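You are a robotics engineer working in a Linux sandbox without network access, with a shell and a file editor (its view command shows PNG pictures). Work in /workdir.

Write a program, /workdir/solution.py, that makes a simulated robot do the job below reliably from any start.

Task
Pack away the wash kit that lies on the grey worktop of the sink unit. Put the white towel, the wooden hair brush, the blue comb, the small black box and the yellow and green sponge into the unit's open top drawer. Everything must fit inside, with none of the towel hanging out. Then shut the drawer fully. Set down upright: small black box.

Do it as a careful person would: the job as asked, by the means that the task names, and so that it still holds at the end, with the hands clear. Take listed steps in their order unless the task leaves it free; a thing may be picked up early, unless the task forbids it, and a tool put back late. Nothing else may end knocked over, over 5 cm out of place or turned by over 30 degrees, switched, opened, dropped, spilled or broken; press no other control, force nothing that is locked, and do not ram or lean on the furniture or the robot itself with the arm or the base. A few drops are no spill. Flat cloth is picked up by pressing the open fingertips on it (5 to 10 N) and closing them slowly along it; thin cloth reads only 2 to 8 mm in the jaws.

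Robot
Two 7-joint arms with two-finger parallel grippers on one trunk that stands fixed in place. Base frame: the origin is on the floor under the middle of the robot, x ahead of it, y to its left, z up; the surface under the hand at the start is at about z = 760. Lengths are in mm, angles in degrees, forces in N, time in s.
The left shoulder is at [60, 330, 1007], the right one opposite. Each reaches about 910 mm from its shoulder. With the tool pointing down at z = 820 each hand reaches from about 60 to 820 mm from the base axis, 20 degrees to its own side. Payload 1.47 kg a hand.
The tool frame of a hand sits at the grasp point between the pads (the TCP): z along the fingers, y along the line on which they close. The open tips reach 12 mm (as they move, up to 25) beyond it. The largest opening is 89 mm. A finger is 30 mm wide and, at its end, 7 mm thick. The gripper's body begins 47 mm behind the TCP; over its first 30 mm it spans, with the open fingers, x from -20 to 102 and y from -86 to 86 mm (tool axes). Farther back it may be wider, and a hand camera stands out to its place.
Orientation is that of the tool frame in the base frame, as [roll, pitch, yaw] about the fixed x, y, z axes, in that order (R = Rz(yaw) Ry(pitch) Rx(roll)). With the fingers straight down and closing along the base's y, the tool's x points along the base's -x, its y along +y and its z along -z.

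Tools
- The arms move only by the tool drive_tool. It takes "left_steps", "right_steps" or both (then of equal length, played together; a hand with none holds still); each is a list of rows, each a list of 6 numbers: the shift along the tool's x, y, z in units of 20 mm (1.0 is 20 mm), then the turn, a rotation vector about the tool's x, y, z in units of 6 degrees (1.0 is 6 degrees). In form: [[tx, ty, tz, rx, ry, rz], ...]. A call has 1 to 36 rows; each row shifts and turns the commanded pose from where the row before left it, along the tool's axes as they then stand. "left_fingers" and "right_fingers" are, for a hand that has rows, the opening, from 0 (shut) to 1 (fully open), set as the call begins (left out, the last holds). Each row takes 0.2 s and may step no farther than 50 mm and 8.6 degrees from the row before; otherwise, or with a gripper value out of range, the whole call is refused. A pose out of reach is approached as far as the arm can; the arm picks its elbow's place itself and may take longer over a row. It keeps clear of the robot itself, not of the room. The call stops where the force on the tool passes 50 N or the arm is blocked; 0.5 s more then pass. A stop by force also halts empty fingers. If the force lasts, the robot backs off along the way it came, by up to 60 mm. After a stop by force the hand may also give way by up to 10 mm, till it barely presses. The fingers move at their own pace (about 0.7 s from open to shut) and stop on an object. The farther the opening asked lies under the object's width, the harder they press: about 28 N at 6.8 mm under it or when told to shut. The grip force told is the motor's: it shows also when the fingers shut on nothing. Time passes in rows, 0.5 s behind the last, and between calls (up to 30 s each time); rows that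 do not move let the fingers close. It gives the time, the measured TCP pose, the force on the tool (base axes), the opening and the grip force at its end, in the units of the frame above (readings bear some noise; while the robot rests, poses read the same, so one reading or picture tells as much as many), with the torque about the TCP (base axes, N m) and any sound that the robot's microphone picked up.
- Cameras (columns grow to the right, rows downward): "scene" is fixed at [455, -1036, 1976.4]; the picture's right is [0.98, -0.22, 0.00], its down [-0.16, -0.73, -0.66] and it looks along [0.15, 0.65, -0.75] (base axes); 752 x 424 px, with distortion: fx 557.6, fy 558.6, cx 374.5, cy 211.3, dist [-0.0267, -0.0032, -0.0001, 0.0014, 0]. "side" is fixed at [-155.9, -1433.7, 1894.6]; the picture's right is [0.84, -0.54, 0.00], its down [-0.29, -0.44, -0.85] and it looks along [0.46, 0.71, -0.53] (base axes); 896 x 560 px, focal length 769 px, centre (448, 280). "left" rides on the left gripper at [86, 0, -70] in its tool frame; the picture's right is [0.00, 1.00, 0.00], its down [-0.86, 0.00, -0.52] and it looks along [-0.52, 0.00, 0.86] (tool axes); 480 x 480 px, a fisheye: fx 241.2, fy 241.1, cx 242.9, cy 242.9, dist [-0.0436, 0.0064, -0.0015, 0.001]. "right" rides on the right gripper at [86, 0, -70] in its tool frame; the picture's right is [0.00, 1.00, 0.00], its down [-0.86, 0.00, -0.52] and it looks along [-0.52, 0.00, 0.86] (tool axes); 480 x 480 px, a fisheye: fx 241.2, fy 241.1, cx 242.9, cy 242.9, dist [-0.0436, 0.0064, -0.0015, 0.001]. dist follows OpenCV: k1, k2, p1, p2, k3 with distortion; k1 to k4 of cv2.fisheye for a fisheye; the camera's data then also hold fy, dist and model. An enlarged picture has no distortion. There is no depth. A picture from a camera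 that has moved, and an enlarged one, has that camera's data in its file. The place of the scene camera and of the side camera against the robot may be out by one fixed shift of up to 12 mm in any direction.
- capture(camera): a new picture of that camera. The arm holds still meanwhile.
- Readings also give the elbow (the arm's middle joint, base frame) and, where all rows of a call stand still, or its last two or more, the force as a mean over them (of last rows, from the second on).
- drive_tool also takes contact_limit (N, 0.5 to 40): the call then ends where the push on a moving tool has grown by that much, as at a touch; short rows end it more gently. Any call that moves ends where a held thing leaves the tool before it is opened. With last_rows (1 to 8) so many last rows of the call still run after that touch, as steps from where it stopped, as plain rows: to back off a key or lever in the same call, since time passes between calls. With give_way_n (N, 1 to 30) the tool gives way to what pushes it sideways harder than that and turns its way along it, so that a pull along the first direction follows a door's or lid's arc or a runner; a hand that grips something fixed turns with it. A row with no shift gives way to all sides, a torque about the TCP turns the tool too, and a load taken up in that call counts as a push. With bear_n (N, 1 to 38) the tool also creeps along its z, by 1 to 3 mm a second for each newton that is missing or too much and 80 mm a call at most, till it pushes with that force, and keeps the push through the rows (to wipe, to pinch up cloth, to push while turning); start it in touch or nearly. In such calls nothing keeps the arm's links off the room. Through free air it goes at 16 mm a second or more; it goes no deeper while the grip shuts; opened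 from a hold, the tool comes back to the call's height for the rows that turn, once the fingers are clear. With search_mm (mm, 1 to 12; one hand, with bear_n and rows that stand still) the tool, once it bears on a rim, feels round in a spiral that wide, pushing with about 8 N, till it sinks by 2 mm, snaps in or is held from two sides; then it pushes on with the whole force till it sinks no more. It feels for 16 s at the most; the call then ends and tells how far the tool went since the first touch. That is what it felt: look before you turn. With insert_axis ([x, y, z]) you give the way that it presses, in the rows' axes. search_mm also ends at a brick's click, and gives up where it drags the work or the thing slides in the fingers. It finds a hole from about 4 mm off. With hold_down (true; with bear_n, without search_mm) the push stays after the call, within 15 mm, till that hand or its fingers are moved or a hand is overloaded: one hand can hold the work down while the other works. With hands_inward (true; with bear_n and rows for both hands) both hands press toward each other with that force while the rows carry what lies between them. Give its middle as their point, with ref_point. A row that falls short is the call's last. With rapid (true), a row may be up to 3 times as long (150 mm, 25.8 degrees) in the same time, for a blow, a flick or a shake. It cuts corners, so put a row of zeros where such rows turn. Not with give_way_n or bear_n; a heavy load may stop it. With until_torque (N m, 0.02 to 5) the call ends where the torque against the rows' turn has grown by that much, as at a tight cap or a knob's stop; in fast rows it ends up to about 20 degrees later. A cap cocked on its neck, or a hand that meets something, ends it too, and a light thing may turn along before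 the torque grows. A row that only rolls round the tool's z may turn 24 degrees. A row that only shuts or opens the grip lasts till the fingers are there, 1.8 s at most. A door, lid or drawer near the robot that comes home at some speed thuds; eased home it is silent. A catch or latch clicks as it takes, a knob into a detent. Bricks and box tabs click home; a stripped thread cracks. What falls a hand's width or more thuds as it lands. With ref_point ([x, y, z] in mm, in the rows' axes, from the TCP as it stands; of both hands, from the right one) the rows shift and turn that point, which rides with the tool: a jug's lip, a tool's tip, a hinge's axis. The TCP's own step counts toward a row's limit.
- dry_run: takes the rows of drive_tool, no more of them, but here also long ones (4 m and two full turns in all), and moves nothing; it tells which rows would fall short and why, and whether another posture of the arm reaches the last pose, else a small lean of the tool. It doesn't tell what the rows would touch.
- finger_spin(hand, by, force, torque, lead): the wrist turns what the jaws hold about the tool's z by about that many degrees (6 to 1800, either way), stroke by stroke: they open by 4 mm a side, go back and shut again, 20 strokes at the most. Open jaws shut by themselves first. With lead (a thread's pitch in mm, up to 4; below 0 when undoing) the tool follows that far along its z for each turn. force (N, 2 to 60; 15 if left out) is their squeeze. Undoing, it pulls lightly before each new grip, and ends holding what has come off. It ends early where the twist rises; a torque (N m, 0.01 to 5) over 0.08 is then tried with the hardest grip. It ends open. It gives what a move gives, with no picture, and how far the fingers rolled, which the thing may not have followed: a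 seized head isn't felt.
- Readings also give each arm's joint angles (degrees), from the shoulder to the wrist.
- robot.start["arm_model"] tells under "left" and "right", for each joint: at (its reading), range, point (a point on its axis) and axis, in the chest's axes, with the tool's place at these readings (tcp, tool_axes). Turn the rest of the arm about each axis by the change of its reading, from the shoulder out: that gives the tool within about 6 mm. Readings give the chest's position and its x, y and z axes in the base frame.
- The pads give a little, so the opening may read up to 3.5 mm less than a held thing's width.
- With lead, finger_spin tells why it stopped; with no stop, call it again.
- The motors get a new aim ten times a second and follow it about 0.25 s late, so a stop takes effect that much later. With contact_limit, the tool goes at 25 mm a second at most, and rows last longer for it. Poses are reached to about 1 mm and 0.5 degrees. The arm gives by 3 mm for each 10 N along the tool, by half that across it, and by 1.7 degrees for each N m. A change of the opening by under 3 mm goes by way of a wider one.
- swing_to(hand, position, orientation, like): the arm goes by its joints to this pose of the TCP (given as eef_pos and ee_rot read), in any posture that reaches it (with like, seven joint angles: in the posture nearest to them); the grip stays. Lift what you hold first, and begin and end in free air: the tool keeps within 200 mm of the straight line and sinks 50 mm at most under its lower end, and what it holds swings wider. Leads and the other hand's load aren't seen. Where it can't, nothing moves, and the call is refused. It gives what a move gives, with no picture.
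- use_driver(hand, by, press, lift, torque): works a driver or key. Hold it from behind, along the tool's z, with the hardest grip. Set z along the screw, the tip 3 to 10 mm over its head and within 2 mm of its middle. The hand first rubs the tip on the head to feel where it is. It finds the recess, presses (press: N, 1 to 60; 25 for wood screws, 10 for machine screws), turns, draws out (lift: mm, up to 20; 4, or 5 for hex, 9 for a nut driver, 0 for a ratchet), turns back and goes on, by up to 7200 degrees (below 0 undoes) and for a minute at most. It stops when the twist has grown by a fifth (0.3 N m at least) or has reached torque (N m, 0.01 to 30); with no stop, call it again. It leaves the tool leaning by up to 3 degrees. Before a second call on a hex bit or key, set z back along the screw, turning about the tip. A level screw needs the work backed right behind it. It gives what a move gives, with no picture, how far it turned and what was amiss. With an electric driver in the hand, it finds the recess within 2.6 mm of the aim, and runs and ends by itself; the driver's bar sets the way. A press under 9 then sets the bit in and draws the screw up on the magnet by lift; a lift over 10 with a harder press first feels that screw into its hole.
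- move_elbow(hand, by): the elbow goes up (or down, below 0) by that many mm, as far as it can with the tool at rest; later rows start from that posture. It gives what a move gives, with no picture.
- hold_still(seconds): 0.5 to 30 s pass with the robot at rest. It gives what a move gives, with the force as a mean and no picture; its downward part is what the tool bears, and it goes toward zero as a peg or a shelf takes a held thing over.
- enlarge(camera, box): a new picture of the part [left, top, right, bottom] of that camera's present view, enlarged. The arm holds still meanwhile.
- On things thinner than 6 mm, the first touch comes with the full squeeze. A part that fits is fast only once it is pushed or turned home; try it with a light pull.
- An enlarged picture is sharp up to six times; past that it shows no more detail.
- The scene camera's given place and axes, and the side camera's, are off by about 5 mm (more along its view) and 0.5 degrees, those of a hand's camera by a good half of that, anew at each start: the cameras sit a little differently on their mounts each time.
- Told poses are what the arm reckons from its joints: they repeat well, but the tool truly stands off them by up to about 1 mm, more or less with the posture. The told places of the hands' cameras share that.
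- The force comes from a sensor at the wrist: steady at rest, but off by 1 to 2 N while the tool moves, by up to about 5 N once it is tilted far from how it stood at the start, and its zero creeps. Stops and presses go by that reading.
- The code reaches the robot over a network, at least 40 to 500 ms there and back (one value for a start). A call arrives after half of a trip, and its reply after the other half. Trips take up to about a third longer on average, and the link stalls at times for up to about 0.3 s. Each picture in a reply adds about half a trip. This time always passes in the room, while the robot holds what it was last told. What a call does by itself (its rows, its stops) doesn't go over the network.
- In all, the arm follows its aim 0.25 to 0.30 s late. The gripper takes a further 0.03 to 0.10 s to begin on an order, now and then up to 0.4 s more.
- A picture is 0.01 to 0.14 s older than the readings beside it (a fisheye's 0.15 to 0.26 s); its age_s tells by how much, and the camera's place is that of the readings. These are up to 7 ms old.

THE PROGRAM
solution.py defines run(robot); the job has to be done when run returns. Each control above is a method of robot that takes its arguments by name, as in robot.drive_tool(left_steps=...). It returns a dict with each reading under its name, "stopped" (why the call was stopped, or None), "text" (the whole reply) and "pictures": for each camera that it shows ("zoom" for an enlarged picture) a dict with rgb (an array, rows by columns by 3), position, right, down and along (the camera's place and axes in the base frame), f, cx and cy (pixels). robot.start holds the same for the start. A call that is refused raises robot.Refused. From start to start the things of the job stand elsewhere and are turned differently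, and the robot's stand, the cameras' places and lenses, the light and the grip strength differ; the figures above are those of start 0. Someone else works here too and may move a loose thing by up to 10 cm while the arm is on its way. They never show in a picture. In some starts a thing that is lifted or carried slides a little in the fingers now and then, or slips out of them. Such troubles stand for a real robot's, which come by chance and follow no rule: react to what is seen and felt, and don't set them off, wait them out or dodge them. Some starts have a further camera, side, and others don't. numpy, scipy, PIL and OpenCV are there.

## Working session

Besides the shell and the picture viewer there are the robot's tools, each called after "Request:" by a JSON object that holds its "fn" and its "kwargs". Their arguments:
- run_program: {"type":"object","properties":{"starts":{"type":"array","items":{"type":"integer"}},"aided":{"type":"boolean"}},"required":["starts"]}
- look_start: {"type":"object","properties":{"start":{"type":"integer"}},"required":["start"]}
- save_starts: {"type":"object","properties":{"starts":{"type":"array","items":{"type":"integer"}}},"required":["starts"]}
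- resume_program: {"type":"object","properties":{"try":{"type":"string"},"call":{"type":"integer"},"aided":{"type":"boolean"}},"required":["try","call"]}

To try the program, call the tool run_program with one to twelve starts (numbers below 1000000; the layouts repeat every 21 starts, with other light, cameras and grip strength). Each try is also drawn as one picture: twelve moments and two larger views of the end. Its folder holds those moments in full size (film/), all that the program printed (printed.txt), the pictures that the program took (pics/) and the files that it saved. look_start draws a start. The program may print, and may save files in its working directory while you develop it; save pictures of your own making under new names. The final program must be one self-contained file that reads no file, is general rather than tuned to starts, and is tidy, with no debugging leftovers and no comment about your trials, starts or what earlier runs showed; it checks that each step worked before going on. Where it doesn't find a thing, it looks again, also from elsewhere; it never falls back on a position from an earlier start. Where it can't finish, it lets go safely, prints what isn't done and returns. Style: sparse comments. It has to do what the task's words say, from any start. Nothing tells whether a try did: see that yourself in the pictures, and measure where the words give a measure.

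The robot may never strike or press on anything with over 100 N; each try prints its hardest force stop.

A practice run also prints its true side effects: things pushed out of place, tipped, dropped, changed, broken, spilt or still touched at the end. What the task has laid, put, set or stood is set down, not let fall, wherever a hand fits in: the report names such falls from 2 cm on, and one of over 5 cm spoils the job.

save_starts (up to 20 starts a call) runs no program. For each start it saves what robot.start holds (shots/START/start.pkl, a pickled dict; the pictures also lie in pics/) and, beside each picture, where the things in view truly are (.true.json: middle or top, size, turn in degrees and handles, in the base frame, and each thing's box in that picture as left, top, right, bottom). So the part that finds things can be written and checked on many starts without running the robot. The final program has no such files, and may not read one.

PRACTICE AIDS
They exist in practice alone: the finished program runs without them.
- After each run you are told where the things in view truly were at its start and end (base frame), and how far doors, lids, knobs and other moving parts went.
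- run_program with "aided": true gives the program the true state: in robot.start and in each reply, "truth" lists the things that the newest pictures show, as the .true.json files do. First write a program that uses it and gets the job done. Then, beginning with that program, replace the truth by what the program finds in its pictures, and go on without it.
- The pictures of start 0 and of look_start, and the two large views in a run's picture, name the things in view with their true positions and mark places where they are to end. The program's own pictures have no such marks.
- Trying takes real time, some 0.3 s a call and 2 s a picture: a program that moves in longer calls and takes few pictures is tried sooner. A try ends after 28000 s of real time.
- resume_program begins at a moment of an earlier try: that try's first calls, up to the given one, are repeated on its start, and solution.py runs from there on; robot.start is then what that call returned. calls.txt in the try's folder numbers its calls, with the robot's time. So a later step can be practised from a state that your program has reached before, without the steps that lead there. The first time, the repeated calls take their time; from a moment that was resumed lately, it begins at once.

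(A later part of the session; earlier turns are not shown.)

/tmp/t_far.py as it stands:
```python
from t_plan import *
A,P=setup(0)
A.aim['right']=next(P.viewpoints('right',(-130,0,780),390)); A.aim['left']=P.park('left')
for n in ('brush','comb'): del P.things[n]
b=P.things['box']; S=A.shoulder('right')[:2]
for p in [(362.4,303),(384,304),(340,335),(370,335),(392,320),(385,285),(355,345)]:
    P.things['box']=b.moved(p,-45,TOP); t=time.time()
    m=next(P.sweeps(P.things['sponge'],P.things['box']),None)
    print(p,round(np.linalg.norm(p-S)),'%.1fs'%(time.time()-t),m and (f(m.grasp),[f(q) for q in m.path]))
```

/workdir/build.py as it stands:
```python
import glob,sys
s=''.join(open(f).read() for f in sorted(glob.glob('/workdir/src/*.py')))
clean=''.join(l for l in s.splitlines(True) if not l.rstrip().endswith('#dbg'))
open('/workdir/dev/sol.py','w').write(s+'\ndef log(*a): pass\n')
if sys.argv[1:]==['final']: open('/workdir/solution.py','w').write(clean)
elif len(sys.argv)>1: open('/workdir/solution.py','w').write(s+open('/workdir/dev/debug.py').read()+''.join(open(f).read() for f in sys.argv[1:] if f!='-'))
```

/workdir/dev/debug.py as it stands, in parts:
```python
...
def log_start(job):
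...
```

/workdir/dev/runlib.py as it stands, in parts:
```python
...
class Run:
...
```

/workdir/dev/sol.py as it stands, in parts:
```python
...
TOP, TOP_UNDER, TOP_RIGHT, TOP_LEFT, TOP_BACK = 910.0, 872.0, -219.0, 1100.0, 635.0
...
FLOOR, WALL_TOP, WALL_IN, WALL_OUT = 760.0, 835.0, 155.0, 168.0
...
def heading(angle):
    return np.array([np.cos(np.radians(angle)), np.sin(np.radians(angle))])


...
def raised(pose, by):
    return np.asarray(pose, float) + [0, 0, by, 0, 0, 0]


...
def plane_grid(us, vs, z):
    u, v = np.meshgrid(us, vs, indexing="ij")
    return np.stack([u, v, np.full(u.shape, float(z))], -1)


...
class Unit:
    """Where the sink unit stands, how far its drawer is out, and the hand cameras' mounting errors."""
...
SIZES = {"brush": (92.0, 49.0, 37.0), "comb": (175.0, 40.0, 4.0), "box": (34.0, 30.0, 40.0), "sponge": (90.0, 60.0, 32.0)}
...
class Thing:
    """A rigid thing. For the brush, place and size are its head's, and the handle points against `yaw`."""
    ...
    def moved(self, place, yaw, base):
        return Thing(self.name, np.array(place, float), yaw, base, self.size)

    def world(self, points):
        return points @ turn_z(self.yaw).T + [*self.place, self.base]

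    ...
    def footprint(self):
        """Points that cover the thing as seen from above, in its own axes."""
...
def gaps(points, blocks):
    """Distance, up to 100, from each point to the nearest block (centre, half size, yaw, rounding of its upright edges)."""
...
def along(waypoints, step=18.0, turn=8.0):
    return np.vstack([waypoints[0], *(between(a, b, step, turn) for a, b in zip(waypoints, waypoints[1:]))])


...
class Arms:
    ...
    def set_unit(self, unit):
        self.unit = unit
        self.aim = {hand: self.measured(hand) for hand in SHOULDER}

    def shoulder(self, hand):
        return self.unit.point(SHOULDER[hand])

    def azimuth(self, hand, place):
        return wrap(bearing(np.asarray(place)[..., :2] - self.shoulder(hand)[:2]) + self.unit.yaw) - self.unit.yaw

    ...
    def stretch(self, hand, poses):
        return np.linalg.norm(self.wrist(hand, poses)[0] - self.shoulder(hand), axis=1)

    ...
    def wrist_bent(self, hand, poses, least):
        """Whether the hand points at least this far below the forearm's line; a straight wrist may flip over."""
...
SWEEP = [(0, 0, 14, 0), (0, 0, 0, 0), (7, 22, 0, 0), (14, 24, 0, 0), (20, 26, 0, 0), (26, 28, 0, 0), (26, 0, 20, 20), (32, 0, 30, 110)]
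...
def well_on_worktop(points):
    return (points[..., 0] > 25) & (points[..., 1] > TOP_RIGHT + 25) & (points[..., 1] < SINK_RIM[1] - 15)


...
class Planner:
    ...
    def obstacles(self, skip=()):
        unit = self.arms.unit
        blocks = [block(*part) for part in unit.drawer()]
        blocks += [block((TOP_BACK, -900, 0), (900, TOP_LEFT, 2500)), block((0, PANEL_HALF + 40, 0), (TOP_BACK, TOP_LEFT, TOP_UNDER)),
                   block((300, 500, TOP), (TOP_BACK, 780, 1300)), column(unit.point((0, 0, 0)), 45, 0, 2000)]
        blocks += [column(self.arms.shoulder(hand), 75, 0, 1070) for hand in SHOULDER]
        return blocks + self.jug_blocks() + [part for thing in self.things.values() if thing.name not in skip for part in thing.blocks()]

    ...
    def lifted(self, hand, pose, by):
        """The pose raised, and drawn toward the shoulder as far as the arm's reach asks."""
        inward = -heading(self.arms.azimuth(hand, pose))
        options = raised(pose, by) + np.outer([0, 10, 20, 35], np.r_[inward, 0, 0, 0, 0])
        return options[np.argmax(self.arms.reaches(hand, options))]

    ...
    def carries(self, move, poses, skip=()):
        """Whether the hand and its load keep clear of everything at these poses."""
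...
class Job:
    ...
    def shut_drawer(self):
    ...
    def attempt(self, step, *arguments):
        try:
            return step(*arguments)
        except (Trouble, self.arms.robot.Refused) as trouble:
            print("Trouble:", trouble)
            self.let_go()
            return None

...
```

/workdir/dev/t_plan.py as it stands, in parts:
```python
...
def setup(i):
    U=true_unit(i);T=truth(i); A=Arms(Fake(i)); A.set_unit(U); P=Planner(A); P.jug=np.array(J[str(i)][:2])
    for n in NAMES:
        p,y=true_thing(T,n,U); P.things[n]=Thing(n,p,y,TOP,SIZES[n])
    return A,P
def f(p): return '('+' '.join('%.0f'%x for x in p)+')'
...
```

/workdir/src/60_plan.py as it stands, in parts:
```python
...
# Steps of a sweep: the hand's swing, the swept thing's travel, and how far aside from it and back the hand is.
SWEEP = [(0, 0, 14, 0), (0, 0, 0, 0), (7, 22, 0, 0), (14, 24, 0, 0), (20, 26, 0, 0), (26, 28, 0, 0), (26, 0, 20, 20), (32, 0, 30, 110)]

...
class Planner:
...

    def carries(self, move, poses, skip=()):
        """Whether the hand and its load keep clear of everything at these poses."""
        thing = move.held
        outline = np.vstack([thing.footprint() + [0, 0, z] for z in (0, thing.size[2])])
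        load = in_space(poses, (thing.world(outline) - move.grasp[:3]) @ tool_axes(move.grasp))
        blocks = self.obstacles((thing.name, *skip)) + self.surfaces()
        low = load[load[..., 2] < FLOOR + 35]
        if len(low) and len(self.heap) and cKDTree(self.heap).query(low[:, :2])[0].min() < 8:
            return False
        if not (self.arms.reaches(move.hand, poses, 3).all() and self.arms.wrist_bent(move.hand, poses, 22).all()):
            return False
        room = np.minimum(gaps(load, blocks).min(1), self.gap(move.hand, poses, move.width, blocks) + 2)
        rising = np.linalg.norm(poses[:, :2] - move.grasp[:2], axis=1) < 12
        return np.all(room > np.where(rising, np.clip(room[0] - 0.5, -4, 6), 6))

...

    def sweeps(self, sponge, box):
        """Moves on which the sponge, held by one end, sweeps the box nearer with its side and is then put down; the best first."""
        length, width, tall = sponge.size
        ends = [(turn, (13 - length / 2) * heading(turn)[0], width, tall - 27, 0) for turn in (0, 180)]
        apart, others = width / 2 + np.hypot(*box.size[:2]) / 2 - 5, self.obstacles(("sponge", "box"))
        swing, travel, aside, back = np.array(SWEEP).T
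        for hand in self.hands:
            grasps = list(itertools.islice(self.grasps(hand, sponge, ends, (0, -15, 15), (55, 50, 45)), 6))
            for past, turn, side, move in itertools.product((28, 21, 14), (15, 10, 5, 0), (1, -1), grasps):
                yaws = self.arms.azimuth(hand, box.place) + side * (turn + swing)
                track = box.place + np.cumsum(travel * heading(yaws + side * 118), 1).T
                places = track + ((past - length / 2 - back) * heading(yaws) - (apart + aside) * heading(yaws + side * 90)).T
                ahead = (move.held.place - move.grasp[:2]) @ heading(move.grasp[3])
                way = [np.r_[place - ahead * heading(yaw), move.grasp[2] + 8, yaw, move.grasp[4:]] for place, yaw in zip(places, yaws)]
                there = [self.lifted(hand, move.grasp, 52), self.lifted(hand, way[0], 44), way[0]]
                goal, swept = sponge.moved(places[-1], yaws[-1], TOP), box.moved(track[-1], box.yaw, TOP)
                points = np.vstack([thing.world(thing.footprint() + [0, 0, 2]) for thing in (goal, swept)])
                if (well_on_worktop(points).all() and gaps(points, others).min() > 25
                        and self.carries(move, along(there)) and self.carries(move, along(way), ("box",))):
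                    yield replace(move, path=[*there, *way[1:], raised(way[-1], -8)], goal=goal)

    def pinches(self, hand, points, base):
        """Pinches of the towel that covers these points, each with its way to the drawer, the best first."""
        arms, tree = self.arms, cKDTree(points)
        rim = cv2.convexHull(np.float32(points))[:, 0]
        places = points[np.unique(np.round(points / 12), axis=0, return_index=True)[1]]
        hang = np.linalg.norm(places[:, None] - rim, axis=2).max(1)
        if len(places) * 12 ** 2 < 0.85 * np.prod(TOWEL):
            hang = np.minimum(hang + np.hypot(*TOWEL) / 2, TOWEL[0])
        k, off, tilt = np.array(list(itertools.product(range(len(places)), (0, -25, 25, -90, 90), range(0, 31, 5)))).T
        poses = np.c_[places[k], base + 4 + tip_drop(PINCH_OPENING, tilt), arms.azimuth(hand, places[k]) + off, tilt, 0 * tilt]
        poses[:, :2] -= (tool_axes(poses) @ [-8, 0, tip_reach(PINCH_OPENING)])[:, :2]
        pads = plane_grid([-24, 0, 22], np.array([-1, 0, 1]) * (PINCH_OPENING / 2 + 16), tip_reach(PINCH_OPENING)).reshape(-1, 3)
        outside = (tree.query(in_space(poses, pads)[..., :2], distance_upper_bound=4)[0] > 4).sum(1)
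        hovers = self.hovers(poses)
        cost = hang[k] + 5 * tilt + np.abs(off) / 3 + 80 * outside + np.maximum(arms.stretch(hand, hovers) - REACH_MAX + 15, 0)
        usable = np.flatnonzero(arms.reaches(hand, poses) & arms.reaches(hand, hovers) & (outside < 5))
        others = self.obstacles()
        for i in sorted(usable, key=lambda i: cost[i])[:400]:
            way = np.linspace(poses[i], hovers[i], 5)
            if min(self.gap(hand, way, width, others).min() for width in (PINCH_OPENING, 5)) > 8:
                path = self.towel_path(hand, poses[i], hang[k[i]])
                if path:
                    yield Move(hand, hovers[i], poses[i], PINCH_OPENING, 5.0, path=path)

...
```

```bash
cd /workdir/dev; cat > /tmp/t_far2.py <<'E'
from t_plan import *
A,P=setup(0); self=P
for n in ('brush','comb'): del P.things[n]
b=P.things['box']; S=A.shoulder('right')[:2]
box=P.things['box']=b.moved(eval(sys.argv[1]),-45,TOP); sponge=P.things['sponge']; hand='right'
length, width, tall = sponge.size
ends = [(turn, (13 - length / 2) * heading(turn)[0], width, tall - 27, 0) for turn in (0, 180)]
apart, others = width / 2 + np.hypot(*box.size[:2]) / 2 - 5, self.obstacles(("sponge", "box"))
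swing, travel, aside, back = np.array(SWEEP).T
grasps = list(itertools.islice(self.grasps(hand, sponge, ends, (0, -15, 15), (55, 50, 45)), 6))
def bend(poses):
    return [max([l for l in range(0,60,2) if A.wrist_bent(hand,np.array([p]),l)[0]],default=-1) for p in poses]
for past, turn, side, move in itertools.product((28, 21, 14), (15, 10, 5, 0), (-1,), grasps[:3]):
    yaws = self.arms.azimuth(hand, box.place) + side * (turn + swing)
    track = box.place + np.cumsum(travel * heading(yaws + side * 118), 1).T
    places = track + ((past - length / 2 - back) * heading(yaws) - (apart + aside) * heading(yaws + side * 90)).T
    ahead = (move.held.place - move.grasp[:2]) @ heading(move.grasp[3])
    way = [np.r_[place - ahead * heading(yaw), move.grasp[2] + 8, yaw, move.grasp[4:]] for place, yaw in zip(places, yaws)]
    there = [self.lifted(hand, move.grasp, 52), self.lifted(hand, way[0], 44), way[0]]
    goal, swept = sponge.moved(places[-1], yaws[-1], TOP), box.moved(track[-1], box.yaw, TOP)
    points = np.vstack([thing.world(thing.footprint() + [0, 0, 2]) for thing in (goal, swept)])
    if A.stretch(hand,way[0])[0]<645: print(past,turn,move.grasp[4],f(places[-1]),f(swept.place),well_on_worktop(points).all()*1,round(gaps(points, others).min()),self.carries(move, along(there))*1,self.carries(move, along(way), ("box",))*1,f(A.stretch(hand,there+way[1:])),bend(there+way[1:]))
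E
PYTHONPATH=.:/tmp:$PYTHONPATH python3 /tmp/t_far2.py 362,303;  PYTHONPATH=.:/tmp:$PYTHONPATH python3 /tmp/t_far2.py 384,304
```

```text
28 15 55.0 (224 364) (293 232) 0 40 0 0 (619 635 641 636 633 630 624 618 622 620) [44, 26, 26, 24, 30, 36, 40, 46, 48, 58]
28 10 50.0 (219 352) (299 226) 0 40 1 1 (629 635 640 636 632 628 621 613 613 598) [48, 28, 26, 24, 28, 32, 36, 40, 42, 52]
28 10 55.0 (219 352) (299 226) 0 40 0 0 (619 634 631 627 623 619 611 603 604 591) [44, 22, 18, 16, 22, 28, 32, 38, 40, 52]
28 5 45.0 (215 339) (306 221) 0 40 0 0 (631 629 643 640 636 631 622 613 610 583) [50, 30, 32, 30, 30, 32, 34, 36, 38, 44]
28 5 50.0 (215 339) (306 221) 0 40 0 0 (629 636 631 628 624 619 611 602 599 573) [48, 26, 20, 20, 22, 26, 30, 32, 34, 44]
28 5 55.0 (215 339) (306 221) 0 40 0 0 (619 625 621 619 614 609 601 592 589 564) [44, 16, 12, 10, 16, 22, 26, 32, 34, 44]
28 0 45.0 (213 326) (313 216) 0 40 1 1 (631 631 635 634 629 623 615 605 599 561) [50, 30, 26, 26, 26, 28, 28, 30, 32, 38]
28 0 50.0 (213 326) (313 216) 0 40 0 0 (629 628 623 622 617 611 603 593 587 550) [48, 22, 16, 16, 16, 20, 22, 26, 28, 36]
28 0 55.0 (213 326) (313 216) 0 40 0 0 (619 617 614 613 608 602 593 583 577 541) [44, 12, 8, 6, 10, 16, 20, 24, 26, 38]
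21 15 50.0 (218 367) (293 232) 0 40 0 0 (629 630 645 639 637 634 629 622 626 624) [48, 30, 32, 30, 34, 38, 42, 46, 50, 58]
21 15 55.0 (218 367) (293 232) 0 40 1 1 (619 629 635 629 627 625 619 613 618 617) [44, 26, 24, 22, 28, 34, 40, 46, 48, 58]
21 10 50.0 (213 355) (299 226) 0 40 1 1 (629 628 634 629 626 622 616 608 609 595) [48, 26, 24, 22, 26, 32, 36, 40, 42, 52]
21 10 55.0 (213 355) (299 226) 0 40 0 0 (619 627 624 620 616 613 606 599 600 588) [44, 20, 18, 16, 22, 28, 32, 38, 40, 52]
21 5 45.0 (209 341) (306 221) 0 40 1 1 (631 632 636 633 629 624 617 608 605 579) [50, 30, 28, 26, 28, 32, 34, 36, 38, 44]
21 5 50.0 (209 341) (306 221) 0 40 0 0 (629 629 624 622 617 613 605 596 594 569) [48, 24, 18, 18, 20, 24, 28, 32, 34, 44]
21 5 55.0 (209 341) (306 221) 0 40 0 0 (619 618 615 612 608 603 595 587 584 560) [44, 14, 10, 10, 16, 22, 26, 32, 34, 44]
21 0 45.0 (206 328) (313 216) 0 40 1 1 (631 634 628 627 622 617 609 599 593 556) [50, 30, 24, 24, 24, 26, 28, 30, 32, 38]
21 0 50.0 (206 328) (313 216) 0 40 0 0 (629 621 616 615 610 605 597 587 581 545) [48, 20, 14, 14, 16, 18, 22, 26, 28, 36]
21 0 55.0 (206 328) (313 216) 0 40 0 0 (619 610 607 606 601 595 587 577 571 536) [44, 10, 6, 6, 10, 14, 20, 24, 26, 38]
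14 15 50.0 (212 371) (293 232) 0 40 1 1 (629 633 638 633 631 629 624 618 622 621) [48, 32, 30, 28, 32, 38, 42, 46, 50, 58]
14 15 55.0 (212 371) (293 232) 0 40 1 1 (619 632 629 623 621 619 615 609 614 615) [44, 26, 24, 22, 28, 34, 40, 46, 48, 58]
14 10 45.0 (206 358) (299 226) 0 40 1 1 (631 635 639 635 632 628 621 614 614 600) [50, 34, 32, 30, 32, 36, 38, 42, 44, 52]
14 10 50.0 (206 358) (299 226) 0 40 1 0 (629 632 627 623 620 617 610 603 604 592) [48, 28, 22, 20, 26, 30, 34, 40, 42, 52]
14 10 55.0 (206 358) (299 226) 0 40 0 0 (619 621 617 613 610 607 601 594 595 584) [44, 20, 16, 14, 20, 28, 32, 38, 40, 52]
14 5 45.0 (202 344) (306 221) 0 40 1 1 (631 635 629 627 623 618 611 602 599 575) [50, 32, 26, 24, 26, 30, 32, 36, 38, 44]
14 5 50.0 (202 344) (306 221) 0 40 0 0 (629 622 617 615 611 606 599 591 588 565) [48, 22, 16, 16, 20, 24, 28, 32, 34, 44]
14 5 55.0 (202 344) (306 221) 0 40 0 0 (619 611 608 605 601 596 589 581 579 557) [44, 14, 10, 8, 14, 20, 26, 32, 34, 44]
14 0 45.0 (199 330) (313 216) 0 40 1 1 (631 627 621 620 616 610 602 593 587 551) [50, 28, 22, 22, 22, 24, 26, 30, 30, 38]
14 0 50.0 (199 330) (313 216) 0 40 0 0 (629 614 609 608 604 598 590 581 576 541) [48, 18, 12, 12, 14, 18, 22, 26, 28, 38]
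14 0 55.0 (199 330) (313 216) 0 40 0 0 (619 603 600 599 594 588 580 571 566 532) [44, 8, 4, 4, 8, 14, 20, 26, 26, 38]
28 5 55.0 (237 341) (328 222) 0 40 0 0 (619 636 643 640 636 630 622 613 610 585) [44, 20, 18, 18, 20, 24, 28, 32, 34, 44]
28 0 50.0 (235 328) (335 218) 0 40 0 0 (629 629 645 644 639 633 624 614 608 571) [48, 22, 24, 24, 22, 24, 26, 30, 30, 38]
28 0 55.0 (235 328) (335 218) 0 40 0 0 (619 628 635 634 629 623 614 605 598 561) [44, 14, 14, 12, 14, 18, 22, 26, 28, 38]
21 5 55.0 (231 343) (328 222) 0 40 0 0 (619 629 636 633 629 624 616 608 605 581) [44, 18, 16, 14, 18, 24, 28, 32, 34, 44]
21 0 50.0 (228 330) (335 218) 0 40 0 0 (629 632 638 637 632 626 618 609 602 566) [48, 22, 20, 20, 20, 22, 26, 28, 30, 38]
21 0 55.0 (228 330) (335 218) 0 40 0 0 (619 631 628 627 622 616 608 599 593 557) [44, 16, 10, 10, 12, 16, 22, 26, 28, 38]
14 10 55.0 (229 360) (321 228) 0 40 0 0 (619 632 638 634 631 628 622 615 616 604) [44, 22, 20, 18, 24, 30, 34, 40, 42, 52]
14 5 50.0 (224 346) (328 222) 0 40 1 1 (629 633 639 636 632 627 620 612 609 585) [48, 24, 22, 22, 24, 28, 30, 34, 36, 46]
14 5 55.0 (224 346) (328 222) 0 40 0 0 (619 632 629 626 622 618 610 602 600 577) [44, 18, 14, 12, 18, 22, 28, 32, 34, 46]
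14 0 45.0 (221 332) (335 218) 0 40 0 0 (631 629 643 642 637 631 623 614 608 572) [50, 28, 30, 30, 28, 30, 30, 32, 34, 38]
14 0 50.0 (221 332) (335 218) 0 40 0 0 (629 635 631 630 625 620 612 603 597 561) [48, 24, 18, 18, 18, 22, 24, 28, 30, 38]
14 0 55.0 (221 332) (335 218) 0 40 0 0 (619 624 621 620 615 610 602 593 587 552) [44, 14, 8, 8, 12, 16, 20, 26, 28, 38]
```

```bash
cd /workdir/dev; python3 - <<'E'
import re
p='/workdir/src/60_plan.py'; s=open(p).read()
a=s.index('    def sweeps('); b=s.index('    def pinches(')
s=s[:a]+'''    def sweeps(self, sponge, box):
        """Moves on which the sponge, held by one end, sweeps the box nearer with its side and is then put down; the best first."""
        length, width, tall = sponge.size
        ends = [(turn, (13 - length / 2) * heading(turn)[0], width, tall - 27, 0) for turn in (0, 180)]
        apart, others = width / 2 + np.hypot(*box.size[:2]) / 2 - 5, self.obstacles(("sponge", "box"))
        swing, travel, aside, back = np.array(SWEEP).T
        for hand in self.hands:
            azimuth = self.arms.azimuth(hand, box.place)
            grasps = list(itertools.islice(self.grasps(hand, sponge, ends, (0, -15, 15), (45, 50, 55)), 6))
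            for past, bend, turn, side, move in itertools.product((28, 21, 14), (22, 14), (15, 10, 5, 0), (1, -1), grasps):
                yaws = azimuth + side * (turn + swing)
                track = box.place + np.cumsum(travel * heading(yaws + side * 118), 1).T
                places = track + ((past - length / 2 - back) * heading(yaws) - (apart + aside) * heading(yaws + side * 90)).T
                places[-1] -= 100 * heading(azimuth)
                ahead = (move.held.place - move.grasp[:2]) @ heading(move.grasp[3])
                way = [np.r_[place - ahead * heading(yaw), move.grasp[2] + 8, yaw, move.grasp[4:]] for place, yaw in zip(places, yaws)]
                there = [self.lifted(hand, move.grasp, 52), self.lifted(hand, way[0], 44), way[0]]
                goal, swept = sponge.moved(places[-1], yaws[-1], TOP), box.moved(track[-1], box.yaw, TOP)
                points = np.vstack([thing.world(thing.footprint() + [0, 0, 2]) for thing in (goal, swept)])
                if (well_on_worktop(points).all() and gaps(points, others).min() > 25
                        and self.carries(move, along(there), bend) and self.carries(move, along(way), bend, ("box",))):
                    yield replace(move, path=[*there, *way[1:], raised(way[-1], -8)], goal=goal)

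'''+s[b:]
s=s.replace('(26, 0, 20, 20), (32, 0, 30, 110)]','(26, 0, 15, 55), (34, 0, 15, 55)]')
s=s.replace('def carries(self, move, poses, skip=()):','def carries(self, move, poses, bend=22, skip=()):').replace('self.arms.wrist_bent(move.hand, poses, 22).all()','self.arms.wrist_bent(move.hand, poses, bend).all()')
open(p,'w').write(s)
E
cd ..; python3 build.py; cd dev; PYTHONPATH=.:/tmp:$PYTHONPATH python3 /tmp/t_far.py
```

```text
(362.4, 303) 914 0.1s ('(282 235 940 -27 50 0)', ['(282 235 992 -27 50 0)', '(291 355 992 6 50 0)', '(300 358 948 6 50 0)', '(302 344 948 6 50 0)', '(297 332 948 -1 50 0)', '(289 319 948 -8 50 0)', '(278 305 948 -14 50 0)', '(263 290 948 -20 50 0)', '(217 323 948 -20 50 0)', '(135 306 948 -28 50 0)', '(135 306 940 -28 50 0)'])
(384, 304) 935 0.2s ('(281 235 939 -27 55 0)', ['(281 235 991 -27 55 0)', '(301 349 991 11 55 0)', '(310 353 947 11 55 0)', '(313 339 947 11 55 0)', '(309 327 947 4 55 0)', '(302 315 947 -3 55 0)', '(292 300 947 -9 55 0)', '(279 285 947 -15 55 0)', '(230 314 947 -15 55 0)', '(147 299 947 -23 55 0)', '(147 299 939 -23 55 0)'])
(340, 335) 902 0.1s ('(282 234 940 -27 45 0)', ['(273 232 992 -27 45 0)', '(272 382 992 13 45 0)', '(272 382 948 13 45 0)', '(275 369 948 13 45 0)', '(272 356 948 6 45 0)', '(266 342 948 -1 45 0)', '(256 326 948 -7 45 0)', '(244 309 948 -13 45 0)', '(193 336 948 -13 45 0)', '(111 317 948 -21 45 0)', '(111 317 940 -21 45 0)'])
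(370, 335) 930 0.1s ('(282 235 940 -27 50 0)', ['(282 235 992 -27 50 0)', '(289 373 992 18 50 0)', '(298 377 948 18 50 0)', '(302 363 948 18 50 0)', '(300 350 948 11 50 0)', '(295 336 948 4 50 0)', '(287 319 948 -2 50 0)', '(276 302 948 -8 50 0)', '(223 325 948 -8 50 0)', '(140 307 948 -16 50 0)', '(140 307 940 -16 50 0)'])
(392, 320) 947 0.2s ('(281 235 939 -27 55 0)', ['(281 235 991 -27 55 0)', '(304 358 991 17 55 0)', '(314 361 947 17 55 0)', '(318 348 947 17 55 0)', '(315 336 947 10 55 0)', '(309 322 947 3 55 0)', '(301 307 947 -3 55 0)', '(290 290 947 -9 55 0)', '(238 314 947 -9 55 0)', '(154 300 947 -17 55 0)', '(154 300 939 -17 55 0)'])
(385, 285) 931 0.1s ('(282 235 940 -27 50 0)', ['(282 235 992 -27 50 0)', '(306 327 992 15 50 0)', '(315 331 948 15 50 0)', '(319 317 948 15 50 0)', '(316 304 948 8 50 0)', '(310 290 948 1 50 0)', '(301 274 948 -5 50 0)', '(289 257 948 -11 50 0)', '(238 283 948 -11 50 0)', '(154 270 948 -19 50 0)', '(154 270 940 -19 50 0)'])
(355, 345) 919 0.1s ('(282 235 940 -27 50 0)', ['(282 235 992 -27 50 0)', '(282 385 992 19 50 0)', '(282 385 948 19 50 0)', '(287 372 948 19 50 0)', '(284 359 948 12 50 0)', '(280 345 948 5 50 0)', '(272 328 948 -1 50 0)', '(261 311 948 -7 50 0)', '(208 333 948 -7 50 0)', '(125 314 948 -15 50 0)', '(125 314 940 -15 50 0)'])
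```

```bash
cd /workdir; python3 build.py -; python3 -c "import solution"
```

```text
(no output)
```

Request:
{"fn": "run_program", "kwargs": {"starts": [273,168]}}

```text
start 273: the program ran to its end; ended at 405 s after 216 calls; force stops 0; side effects: none; picture: runs/042_start273/film.png
truly, at the start (base frame, mm): white neck towel middle [874.0, -497.0, 913.0], its own corners [[707.0, -394.0, 920.0], [699.0, -569.0, 913.0], [1031.0, -585.0, 920.0], [1039.0, -411.0, 913.0]], 100% lying open; top wash unit drawer inside top [541.0, -380.0, 760.0], turned -90.0 degrees; wooden hair brush middle [802.0, -318.0, 928.0], turned -159.0 degrees; comb middle [786.0, -240.0, 912.0], turned 180.0 degrees; sponge middle [892.0, -163.0, 926.0]; small black box middle [871.0, -57.0, 930.0], turned -128.0 degrees; top wash unit drawer middle [476.0, -380.0, 780.0], slid to 350.0 (shut 0.0, open 475.0)
truly, at the end (base frame, mm): white neck towel middle [914.0, -382.0, 782.0], its own corners [[848.0, -325.0, 766.0], [857.0, -461.0, 763.0], [898.0, -432.0, 765.0], [886.0, -302.0, 762.0]], 29% lying open; wooden hair brush middle [733.0, -428.0, 778.0], turned -88.0 degrees; comb middle [812.0, -433.0, 761.0], turned 90.0 degrees; sponge middle [813.0, -286.0, 776.0]; small black box middle [737.0, -268.0, 779.0], turned -90.0 degrees; top wash unit drawer middle [826.0, -380.0, 780.0], slid to 0.0 (shut 0.0, open 475.0); second wash unit drawer middle [826.0, -380.0, 636.0], slid to 0.0 (shut 0.0, open 475.0)
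truly, parts that move: top wash unit drawer slides from 0 (shut) to 475 (open) mm: 350 at the start, -0 to 350 on the way, 0 at the end; second wash unit drawer slides from 0 (shut) to 475 (open) mm: 0 at the start, 0 to 0 on the way, 0 at the end; third wash unit drawer slides from 0 (shut) to 475 (open) mm: 0 at the start, 0 to 0 on the way, 0 at the end; tap lever turns from 0 (shut) to 40 (open) degrees: -0 at the start, -0 to -0 on the way, -0 at the end; tap spout turns from 0 (shut) to 60 (open) degrees: 0 at the start, 0 to 0 on the way, 0 at the end
The wash kit is packed and the drawer is shut.

start 168: the program ran to its end; ended at 382 s after 217 calls; force stops 0; side effects: none; picture: runs/042_start168/film.png
truly, at the start (base frame, mm): white neck towel middle [874.0, -496.0, 913.0], its own corners [[707.0, -394.0, 920.0], [699.0, -569.0, 913.0], [1032.0, -584.0, 920.0], [1039.0, -410.0, 913.0]], 100% lying open; top wash unit drawer inside top [541.0, -380.0, 760.0], turned -90.0 degrees; wooden hair brush middle [802.0, -318.0, 928.0], turned -159.0 degrees; comb middle [786.0, -240.0, 912.0], turned -180.0 degrees; sponge middle [892.0, -163.0, 926.0]; small black box middle [871.0, -57.0, 930.0], turned -128.0 degrees; top wash unit drawer middle [477.0, -380.0, 780.0], slid to 350.0 (shut 0.0, open 475.0)
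truly, at the end (base frame, mm): white neck towel middle [909.0, -394.0, 783.0], its own corners [[833.0, -377.0, 762.0], [840.0, -474.0, 764.0], [923.0, -462.0, 763.0], [895.0, -326.0, 763.0]], 28% lying open; wooden hair brush middle [734.0, -431.0, 778.0], turned -88.0 degrees; comb middle [818.0, -433.0, 764.0], turned 87.0 degrees; sponge middle [813.0, -287.0, 776.0]; small black box middle [737.0, -276.0, 779.0], turned -90.0 degrees; top wash unit drawer middle [827.0, -380.0, 780.0], slid to -0.0 (shut 0.0, open 475.0); second wash unit drawer middle [827.0, -380.0, 636.0], slid to 0.0 (shut 0.0, open 475.0)
truly, parts that move: top wash unit drawer slides from 0 (shut) to 475 (open) mm: 350 at the start, -0 to 350 on the way, -0 at the end; second wash unit drawer slides from 0 (shut) to 475 (open) mm: 0 at the start, 0 to 0 on the way, 0 at the end; third wash unit drawer slides from 0 (shut) to 475 (open) mm: 0 at the start, 0 to 0 on the way, 0 at the end; tap lever turns from 0 (shut) to 40 (open) degrees: -0 at the start, -0 to -0 on the way, -0 at the end; tap spout turns from 0 (shut) to 60 (open) degrees: 0 at the start, 0 to 0 on the way, 0 at the end
The wash kit is packed and the drawer is shut.
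```

```bash
cd /workdir/dev; for s in 273 168; do echo == $s; ./L 42.$s 190 | awk '/grip comb/{n++} n>=2' | grep -v elbow | head -32; done
```

```text
== 273
210.5 grip comb (-0.7 0.1 0.2 -0.2 -0.1 -0.2) 40 28 (0.8 -0.3 0.3)
216.9 carried (-115 3.1 822 -90 -0.0 -0.1) 40 28 (1.1 -0.1 0.2) None
221.3 lower -0.6 (0.6 -0.3 0.6) 39 stopped in row 8 (right hand): the force on the tool changed by as muc
224.8 seen#20 brush(-187 -89 273) e3.5 | comb(-114 -51 89) e1.3
234.2 seen#21 box(293 323 141) e1.3
234.2 seen#22 box(293 322 142) e0.8
241.8 move box (287 315 943 52 50 0.0) 60 12 (67 15 943 30 50 0.0) 4
251.2 grip box (-0.6 -1.7 -1.3 -0.3 -0.2 0.2) 34 28 (0.5 -0.6 -0.5)
256.8 carried (66 14 955 30 50 0.3) 34 28 (1.0 -0.5 -0.6) None
259.4 lower -1.6 (0.7 -0.5 0.3) 34 stopped in row 9 (right hand): the force on the tool changed by as muc
262.6 seen#24 box(75 20 120) e1.1 | sponge(312 214 156) e3.2
262.6 seen#25 box(75 19 119) e0.5
269.6 seen#26 box(74 20 119) e1.1
269.6 seen#27 box(74 19 119) e0.6
274.5 move box (74 19 949 29 0.0 0.0) 60 12 (-191 110 799 90 0.0 0.0) 5
284.2 grip box (0.4 -0.7 -0.5 -0.1 0.1 0.1) 34 27 (0.9 0.0 0.1)
290.8 carried (-191 109 836 90 -0.1 -0.3) 34 27 (0.9 0.3 0.0) None
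295.2 lower -0.8 (0.9 -0.1 0.8) 34 stopped in row 8 (right hand): the force on the tool changed by as muc
298.4 seen#29 box(-190 111 -0.0) e1.4
298.4 seen#30 box(-190 110 -0.0) e0.4
310.6 seen#31 sponge(313 218 153) e1.7
314.0 move sponge (289 229 940 -27 45 0.0) 86 12 (62 43 940 -60 45 0.0) 4
323.1 grip sponge (-0.0 0.3 1.4 -0.1 0.2 0.4) 40 8.1 (1.4 -0.6 2.8)
328.1 carried (61 43 951 -60 45 0.1) 39 7.5 (1.9 -0.4 -0.2) None
330.2 lower 2.2 (1.8 -0.2 2.4) 40 stopped in row 7 (right hand): the force on the tool changed by as muc
333.5 seen#33 sponge(75 18 120) e1.3
338.5 seen#34 brush(-193 -90 269) e3.5 | comb(-116 -53 91) e3.5 | sponge(75 18 120) e1.4
338.5 move sponge (75 18 936 -60 0.0 0.0) 86 12 (-113 94 786 -90 0.0 0.0) 5
349.8 grip sponge (0.4 -0.3 1.2 -0.3 0.1 0.1) 39 11 (1.0 -0.6 3.2)
355.4 carried (-113 94 823 -90 -0.0 -0.5) 40 9.5 (0.8 -0.3 -0.1) None
359.9 lower 0.7 (0.4 -0.2 2.2) 40 stopped in row 8 (right hand): the force on the tool changed by as muc
363.3 seen#37 brush(-194 -88 268) e4.4 | comb(-113 -52 91) e3.0 | box(-191 114 0.9) e2.0 | sponge(-115 93 90) e1.2
== 168
202.1 grip comb (-1.0 -0.0 0.0 -0.1 0.2 -0.1) 40 28 (0.2 -0.1 0.4)
208.4 carried (-114 1.4 822 -90 -0.0 0.0) 40 28 (0.3 0.1 -0.3) None
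212.5 lower 3.0 (0.0 -0.3 2.8) 40 stopped in row 8 (right hand): the force on the tool changed by as muc
215.8 seen#19 brush(-186 -91 272) e3.6 | comb(-109 -53 87) e2.2
224.5 seen#20 box(294 322 142) e1.6
224.5 seen#21 box(294 322 141) e0.9
232.5 move box (288 314 943 51 50 0.0) 60 12 (67 15 943 30 50 0.0) 4
241.0 grip box (-0.7 -0.2 -1.2 0.4 0.0 -0.3) 34 28 (-2.4 -4.0 -2.6)
246.5 carried (66 15 954 30 50 -0.2) 34 28 (-2.7 -3.4 -2.0) None
248.8 lower -1.6 (-2.9 -3.6 -1.2) 34 stopped in row 9 (right hand): the force on the tool changed by as muc
252.1 seen#23 box(76 19 121) e1.6 | sponge(310 212 158) e4.0
252.1 seen#24 box(75 19 120) e0.8
257.0 seen#25 box(74 19 120) e1.3
257.0 seen#26 box(75 18 120) e0.6
260.8 move box (75 18 949 30 0.0 0.0) 60 12 (-190 100 799 90 0.0 0.0) 5
270.1 grip box (-0.1 0.8 0.1 -0.1 -0.0 -0.1) 34 28 (0.2 -0.1 -0.1)
276.4 carried (-189 101 837 89 -0.1 0.0) 34 28 (0.3 0.2 -0.2) None
280.6 lower -0.7 (0.5 -0.2 0.4) 34 stopped in row 8 (right hand): the force on the tool changed by as muc
284.0 seen#28 box(-189 103 -0.5) e0.9
284.0 seen#29 box(-188 102 -0.6) e0.4
294.7 seen#30 sponge(313 218 154) e1.5
297.0 move sponge (290 230 940 -26 45 0.0) 86 12 (62 43 940 -60 45 0.0) 4
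305.2 grip sponge (-0.4 1.5 3.2 -0.1 0.3 0.4) 40 7.9 (-3.3 -0.0 3.7)
309.9 carried (62 43 952 -60 45 -0.1) 40 6.8 (-1.0 2.4 1.6) None
312.0 lower 3.8 (-0.9 2.3 4.1) 40 stopped in row 8 (right hand): the force on the tool changed by as muc
315.3 seen#32 sponge(76 18 120) e1.2
319.4 seen#33 brush(-192 -92 270) e3.9 | sponge(75 17 120) e1.3
322.6 move sponge (75 17 936 -60 0.0 0.0) 86 12 (-112 94 786 -90 0.0 0.0) 5
331.2 grip sponge (0.2 -0.5 1.8 -0.3 -0.2 0.0) 41 10 (0.4 0.1 3.4)
336.7 carried (-112 94 823 -90 -0.0 -0.4) 41 9.2 (0.4 -0.1 0.0) None
340.8 lower 1.5 (0.0 -0.3 2.1) 41 stopped in row 8 (right hand): the force on the tool changed by as muc
344.1 seen#36 brush(-197 -90 266) e4.4 | comb(-108 -51 86) e3.2 | box(-190 106 1.1) e1.5 | sponge(-115 94 90) e1.1
```

```bash
cd /workdir/dev; cat ../build.py; ls -t x_*.py | head -3; cat x_drop.py; head -3 ../runs/042_start273/log.txt; grep -m3 " unit\| jug" ../runs/042_start273/log.txt; grep " heap" ../runs/042_start273/log.txt; ls ../runs/041_start273/pics | grep png | tr '\n' ' '; python3 - <<'E'
from runlib import *
R=Run('42.273'); print(R.meta[21]['unit'])
E
```

```text
import glob,sys
s=''.join(open(f).read() for f in sorted(glob.glob('/workdir/src/*.py')))
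clean=''.join(l for l in s.splitlines(True) if not l.rstrip().endswith('#dbg'))
open('/workdir/dev/sol.py','w').write(s+'\ndef log(*a): pass\n')
if sys.argv[1:]==['final']: open('/workdir/solution.py','w').write(clean)
elif len(sys.argv)>1: open('/workdir/solution.py','w').write(s+open('/workdir/dev/debug.py').read()+''.join(open(f).read() for f in sys.argv[1:] if f!='-'))
x_rim.py
x_invert.py
x_nore.py


def run(robot):
    job = Job(robot)
    log_start(job)
    arms, plan = job.arms, job.plan
    rng = np.random.default_rng(int(abs(robot.start["left_joint angles"][0]) * 10))
    real, left = job.set_down, dict(DROPS)

    def set_down(move, thing):
        if not left.get(thing.name) or not move.goal.in_drawer:
            return real(move, thing)
        hand, goal = move.hand, move.path[-1]
        way = move.path[:-2] if not thing.in_drawer else [raised(move.grasp, 50)]
        for _ in range(200):
            roll = rng.choice([-1, 1]) * rng.uniform(*ROLL[thing.name])
            top = np.r_[rng.uniform(-190, -110), goal[1] * rng.uniform(0, 1), 1000, goal[3], goal[4], 0]
            drop = top + [0, 0, rng.uniform(-110, -30), 0, 0, roll]
            poses = along([way[-1], top, top + [0, 0, 0, 0, 0, roll], drop])
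            if plan.gap(hand, poses, OPEN, plan.obstacles((thing.name,)) + plan.surfaces()).min() > 5 and arms.reaches(hand, poses).all() and arms.feasible(hand, [*way, top, top + [0, 0, 0, 0, 0, roll], drop]):
                break
        else:
            log("no drop")
            return real(move, thing)
        left[thing.name] -= 1
        if thing.name == "box":
            plan.box_up = job.label_sought = None
        arms.move(hand, [*way, top, top + [0, 0, 0, 0, 0, roll], drop], step=25)
        log("DROP", thing.name, drop)
        arms.fingers(hand, OPEN, 3)
        arms.go(hand, [top + [0, 0, 0, 0, 0, roll], top, raised(goal, 150)])
        return False
    job.set_down = set_down
    job.attempt(job.work)
    print(job.packed, job.shut)


ROLL = {"brush": (60, 95), "box": (20, 85), "comb": (0, 40), "sponge": (20, 80)}
DROPS = {"brush": 2, "box": 2, "comb": 1, "sponge": 1}
  0.0 unit (574 -382 -0.1 350) 374 87
  0.0 park left 1
 15.9 drive 31 (-265 943 1178 43 -0.2 0.2) (-0.1 -0.2 0.1) (-21 -23 -15 104 -6.3 99 6.7) (-585 700 1296) 
  0.0 unit (574 -382 -0.1 350) 374 87
 32.3 unit (577 -380 -0.1 351) (29 19 -2.3 0.4 2.5 0.2)
 32.3 jug (542 263)
 88.9 heap 21 ((-173 -82) (-4.8 77)) False
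109.3 heap 19 ((-86 -97) (52 83)) False
370.5 heap 19 ((-80 -97) (52 80)) False
000_left.png 000_right.png 000_scene.png 000_side.png 009_right.png 010_zoom.png 013_right.png 018_right.png 023_right.png 047_right.png 050_zoom.png 066_zoom.png 082_zoom.png 100_zoom.png 104_right.png 113_right.png 122_right.png 127_right.png 137_right.png 144_right.png 148_right.png 156_right.png 164_right.png 168_right.png 176_right.png 185_right.png 189_right.png 190_zoom.png 195_right.png 199_right.png 207_right.png 215_right.png 220_right.png 226_right.png 235_right.png 236_right.png 239_zoom.png 242_right.png 249_right.png 252_right.png 253_right.png (np.float64(576.7028202653297), np.float64(-379.57384051595534), np.float64(-0.1377384635209897), np.float64(350.81801982549774), {'left': array([ 1.98553731,  1.22509322,  0.7946265 ,  0.04093415, -0.08337098,
        0.09590455]), 'right': array([ 2.85129527,  1.87379996, -0.23154755,  0.03866238,  0.25414319,
        0.01964065])})
```

```bash
cd /workdir/dev; cat > x_far.py <<'E'


def run(robot):
    job = Job(robot)
    log_start(job)
    arms, plan = job.arms, job.plan
    arms.set_unit(Unit(576.7, -379.57, -0.138, 350.8, {'left': np.array([1.985, 1.225, 0.795, 0.041, -0.083, 0.096]), 'right': np.array([2.85, 1.874, -0.23, 0.0387, 0.254, 0.0196])}))
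    job.hand, plan.jug = "right", np.array([542.0, 263.0])
    plan.heap = plane_grid(np.arange(-80, 50, 3.0), np.arange(-97, 80, 3.0), 0).reshape(-1, 3)[:, :2]
    plan.things = {"brush": Thing("brush", np.array([-190., -90.]), 272, FLOOR, SIZES["brush"]), "comb": Thing("comb", np.array([-113., -51.]), 89, FLOOR, SIZES["comb"]),
                   "sponge": Thing("sponge", np.array([313., 218.]), 153, TOP, SIZES["sponge"], 1.7)}
    print(job.attempt(job.pack, "box"))
    if FULL:
        print(job.attempt(job.pack, "sponge"), job.shut_drawer())
FULL = True
E
cd ..; python3 build.py dev/x_far.py; python3 -c "import solution"
```

```text
(no output)
```

Request:
{"fn": "resume_program", "kwargs": {"try": "041_start273", "call": 164}}

```text
start 273: the program ran to its end; ended at 496 s after 124 calls; force stops 0; side effects: none; picture: runs/043_start273/film.png
truly, at the start (base frame, mm): white neck towel middle [874.0, -497.0, 913.0], its own corners [[707.0, -394.0, 920.0], [699.0, -569.0, 913.0], [1031.0, -585.0, 920.0], [1039.0, -411.0, 913.0]], 100% lying open; top wash unit drawer inside top [541.0, -380.0, 760.0], turned -90.0 degrees; wooden hair brush middle [802.0, -318.0, 928.0], turned -159.0 degrees; comb middle [786.0, -240.0, 912.0], turned 180.0 degrees; sponge middle [892.0, -163.0, 926.0]; small black box middle [871.0, -57.0, 930.0], turned -128.0 degrees; top wash unit drawer middle [476.0, -380.0, 780.0], slid to 350.0 (shut 0.0, open 475.0)
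truly, at the end (base frame, mm): white neck towel middle [914.0, -390.0, 777.0], its own corners [[855.0, -284.0, 770.0], [847.0, -454.0, 762.0], [934.0, -471.0, 768.0], [901.0, -311.0, 762.0]], 35% lying open; wooden hair brush middle [734.0, -432.0, 778.0], turned -88.0 degrees; comb middle [813.0, -431.0, 761.0], turned 88.0 degrees; sponge middle [803.0, -283.0, 776.0]; small black box middle [735.0, -279.0, 779.0], turned 0.0 degrees; top wash unit drawer middle [826.0, -380.0, 780.0], slid to -0.0 (shut 0.0, open 475.0); second wash unit drawer middle [826.0, -380.0, 636.0], slid to 0.0 (shut 0.0, open 475.0)
truly, parts that move: top wash unit drawer slides from 0 (shut) to 475 (open) mm: 350 at the start, -0 to 350 on the way, -0 at the end; second wash unit drawer slides from 0 (shut) to 475 (open) mm: 0 at the start, 0 to 0 on the way, 0 at the end; third wash unit drawer slides from 0 (shut) to 475 (open) mm: 0 at the start, 0 to 0 on the way, 0 at the end; tap lever turns from 0 (shut) to 40 (open) degrees: -0 at the start, -0 to -0 on the way, -0 at the end; tap spout turns from 0 (shut) to 60 (open) degrees: 0 at the start, 0 to 0 on the way, 0 at the end
The black box is out of reach; sweeping it nearer.
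The black box slipped or was not set down; looking for it again.
True
True True
```

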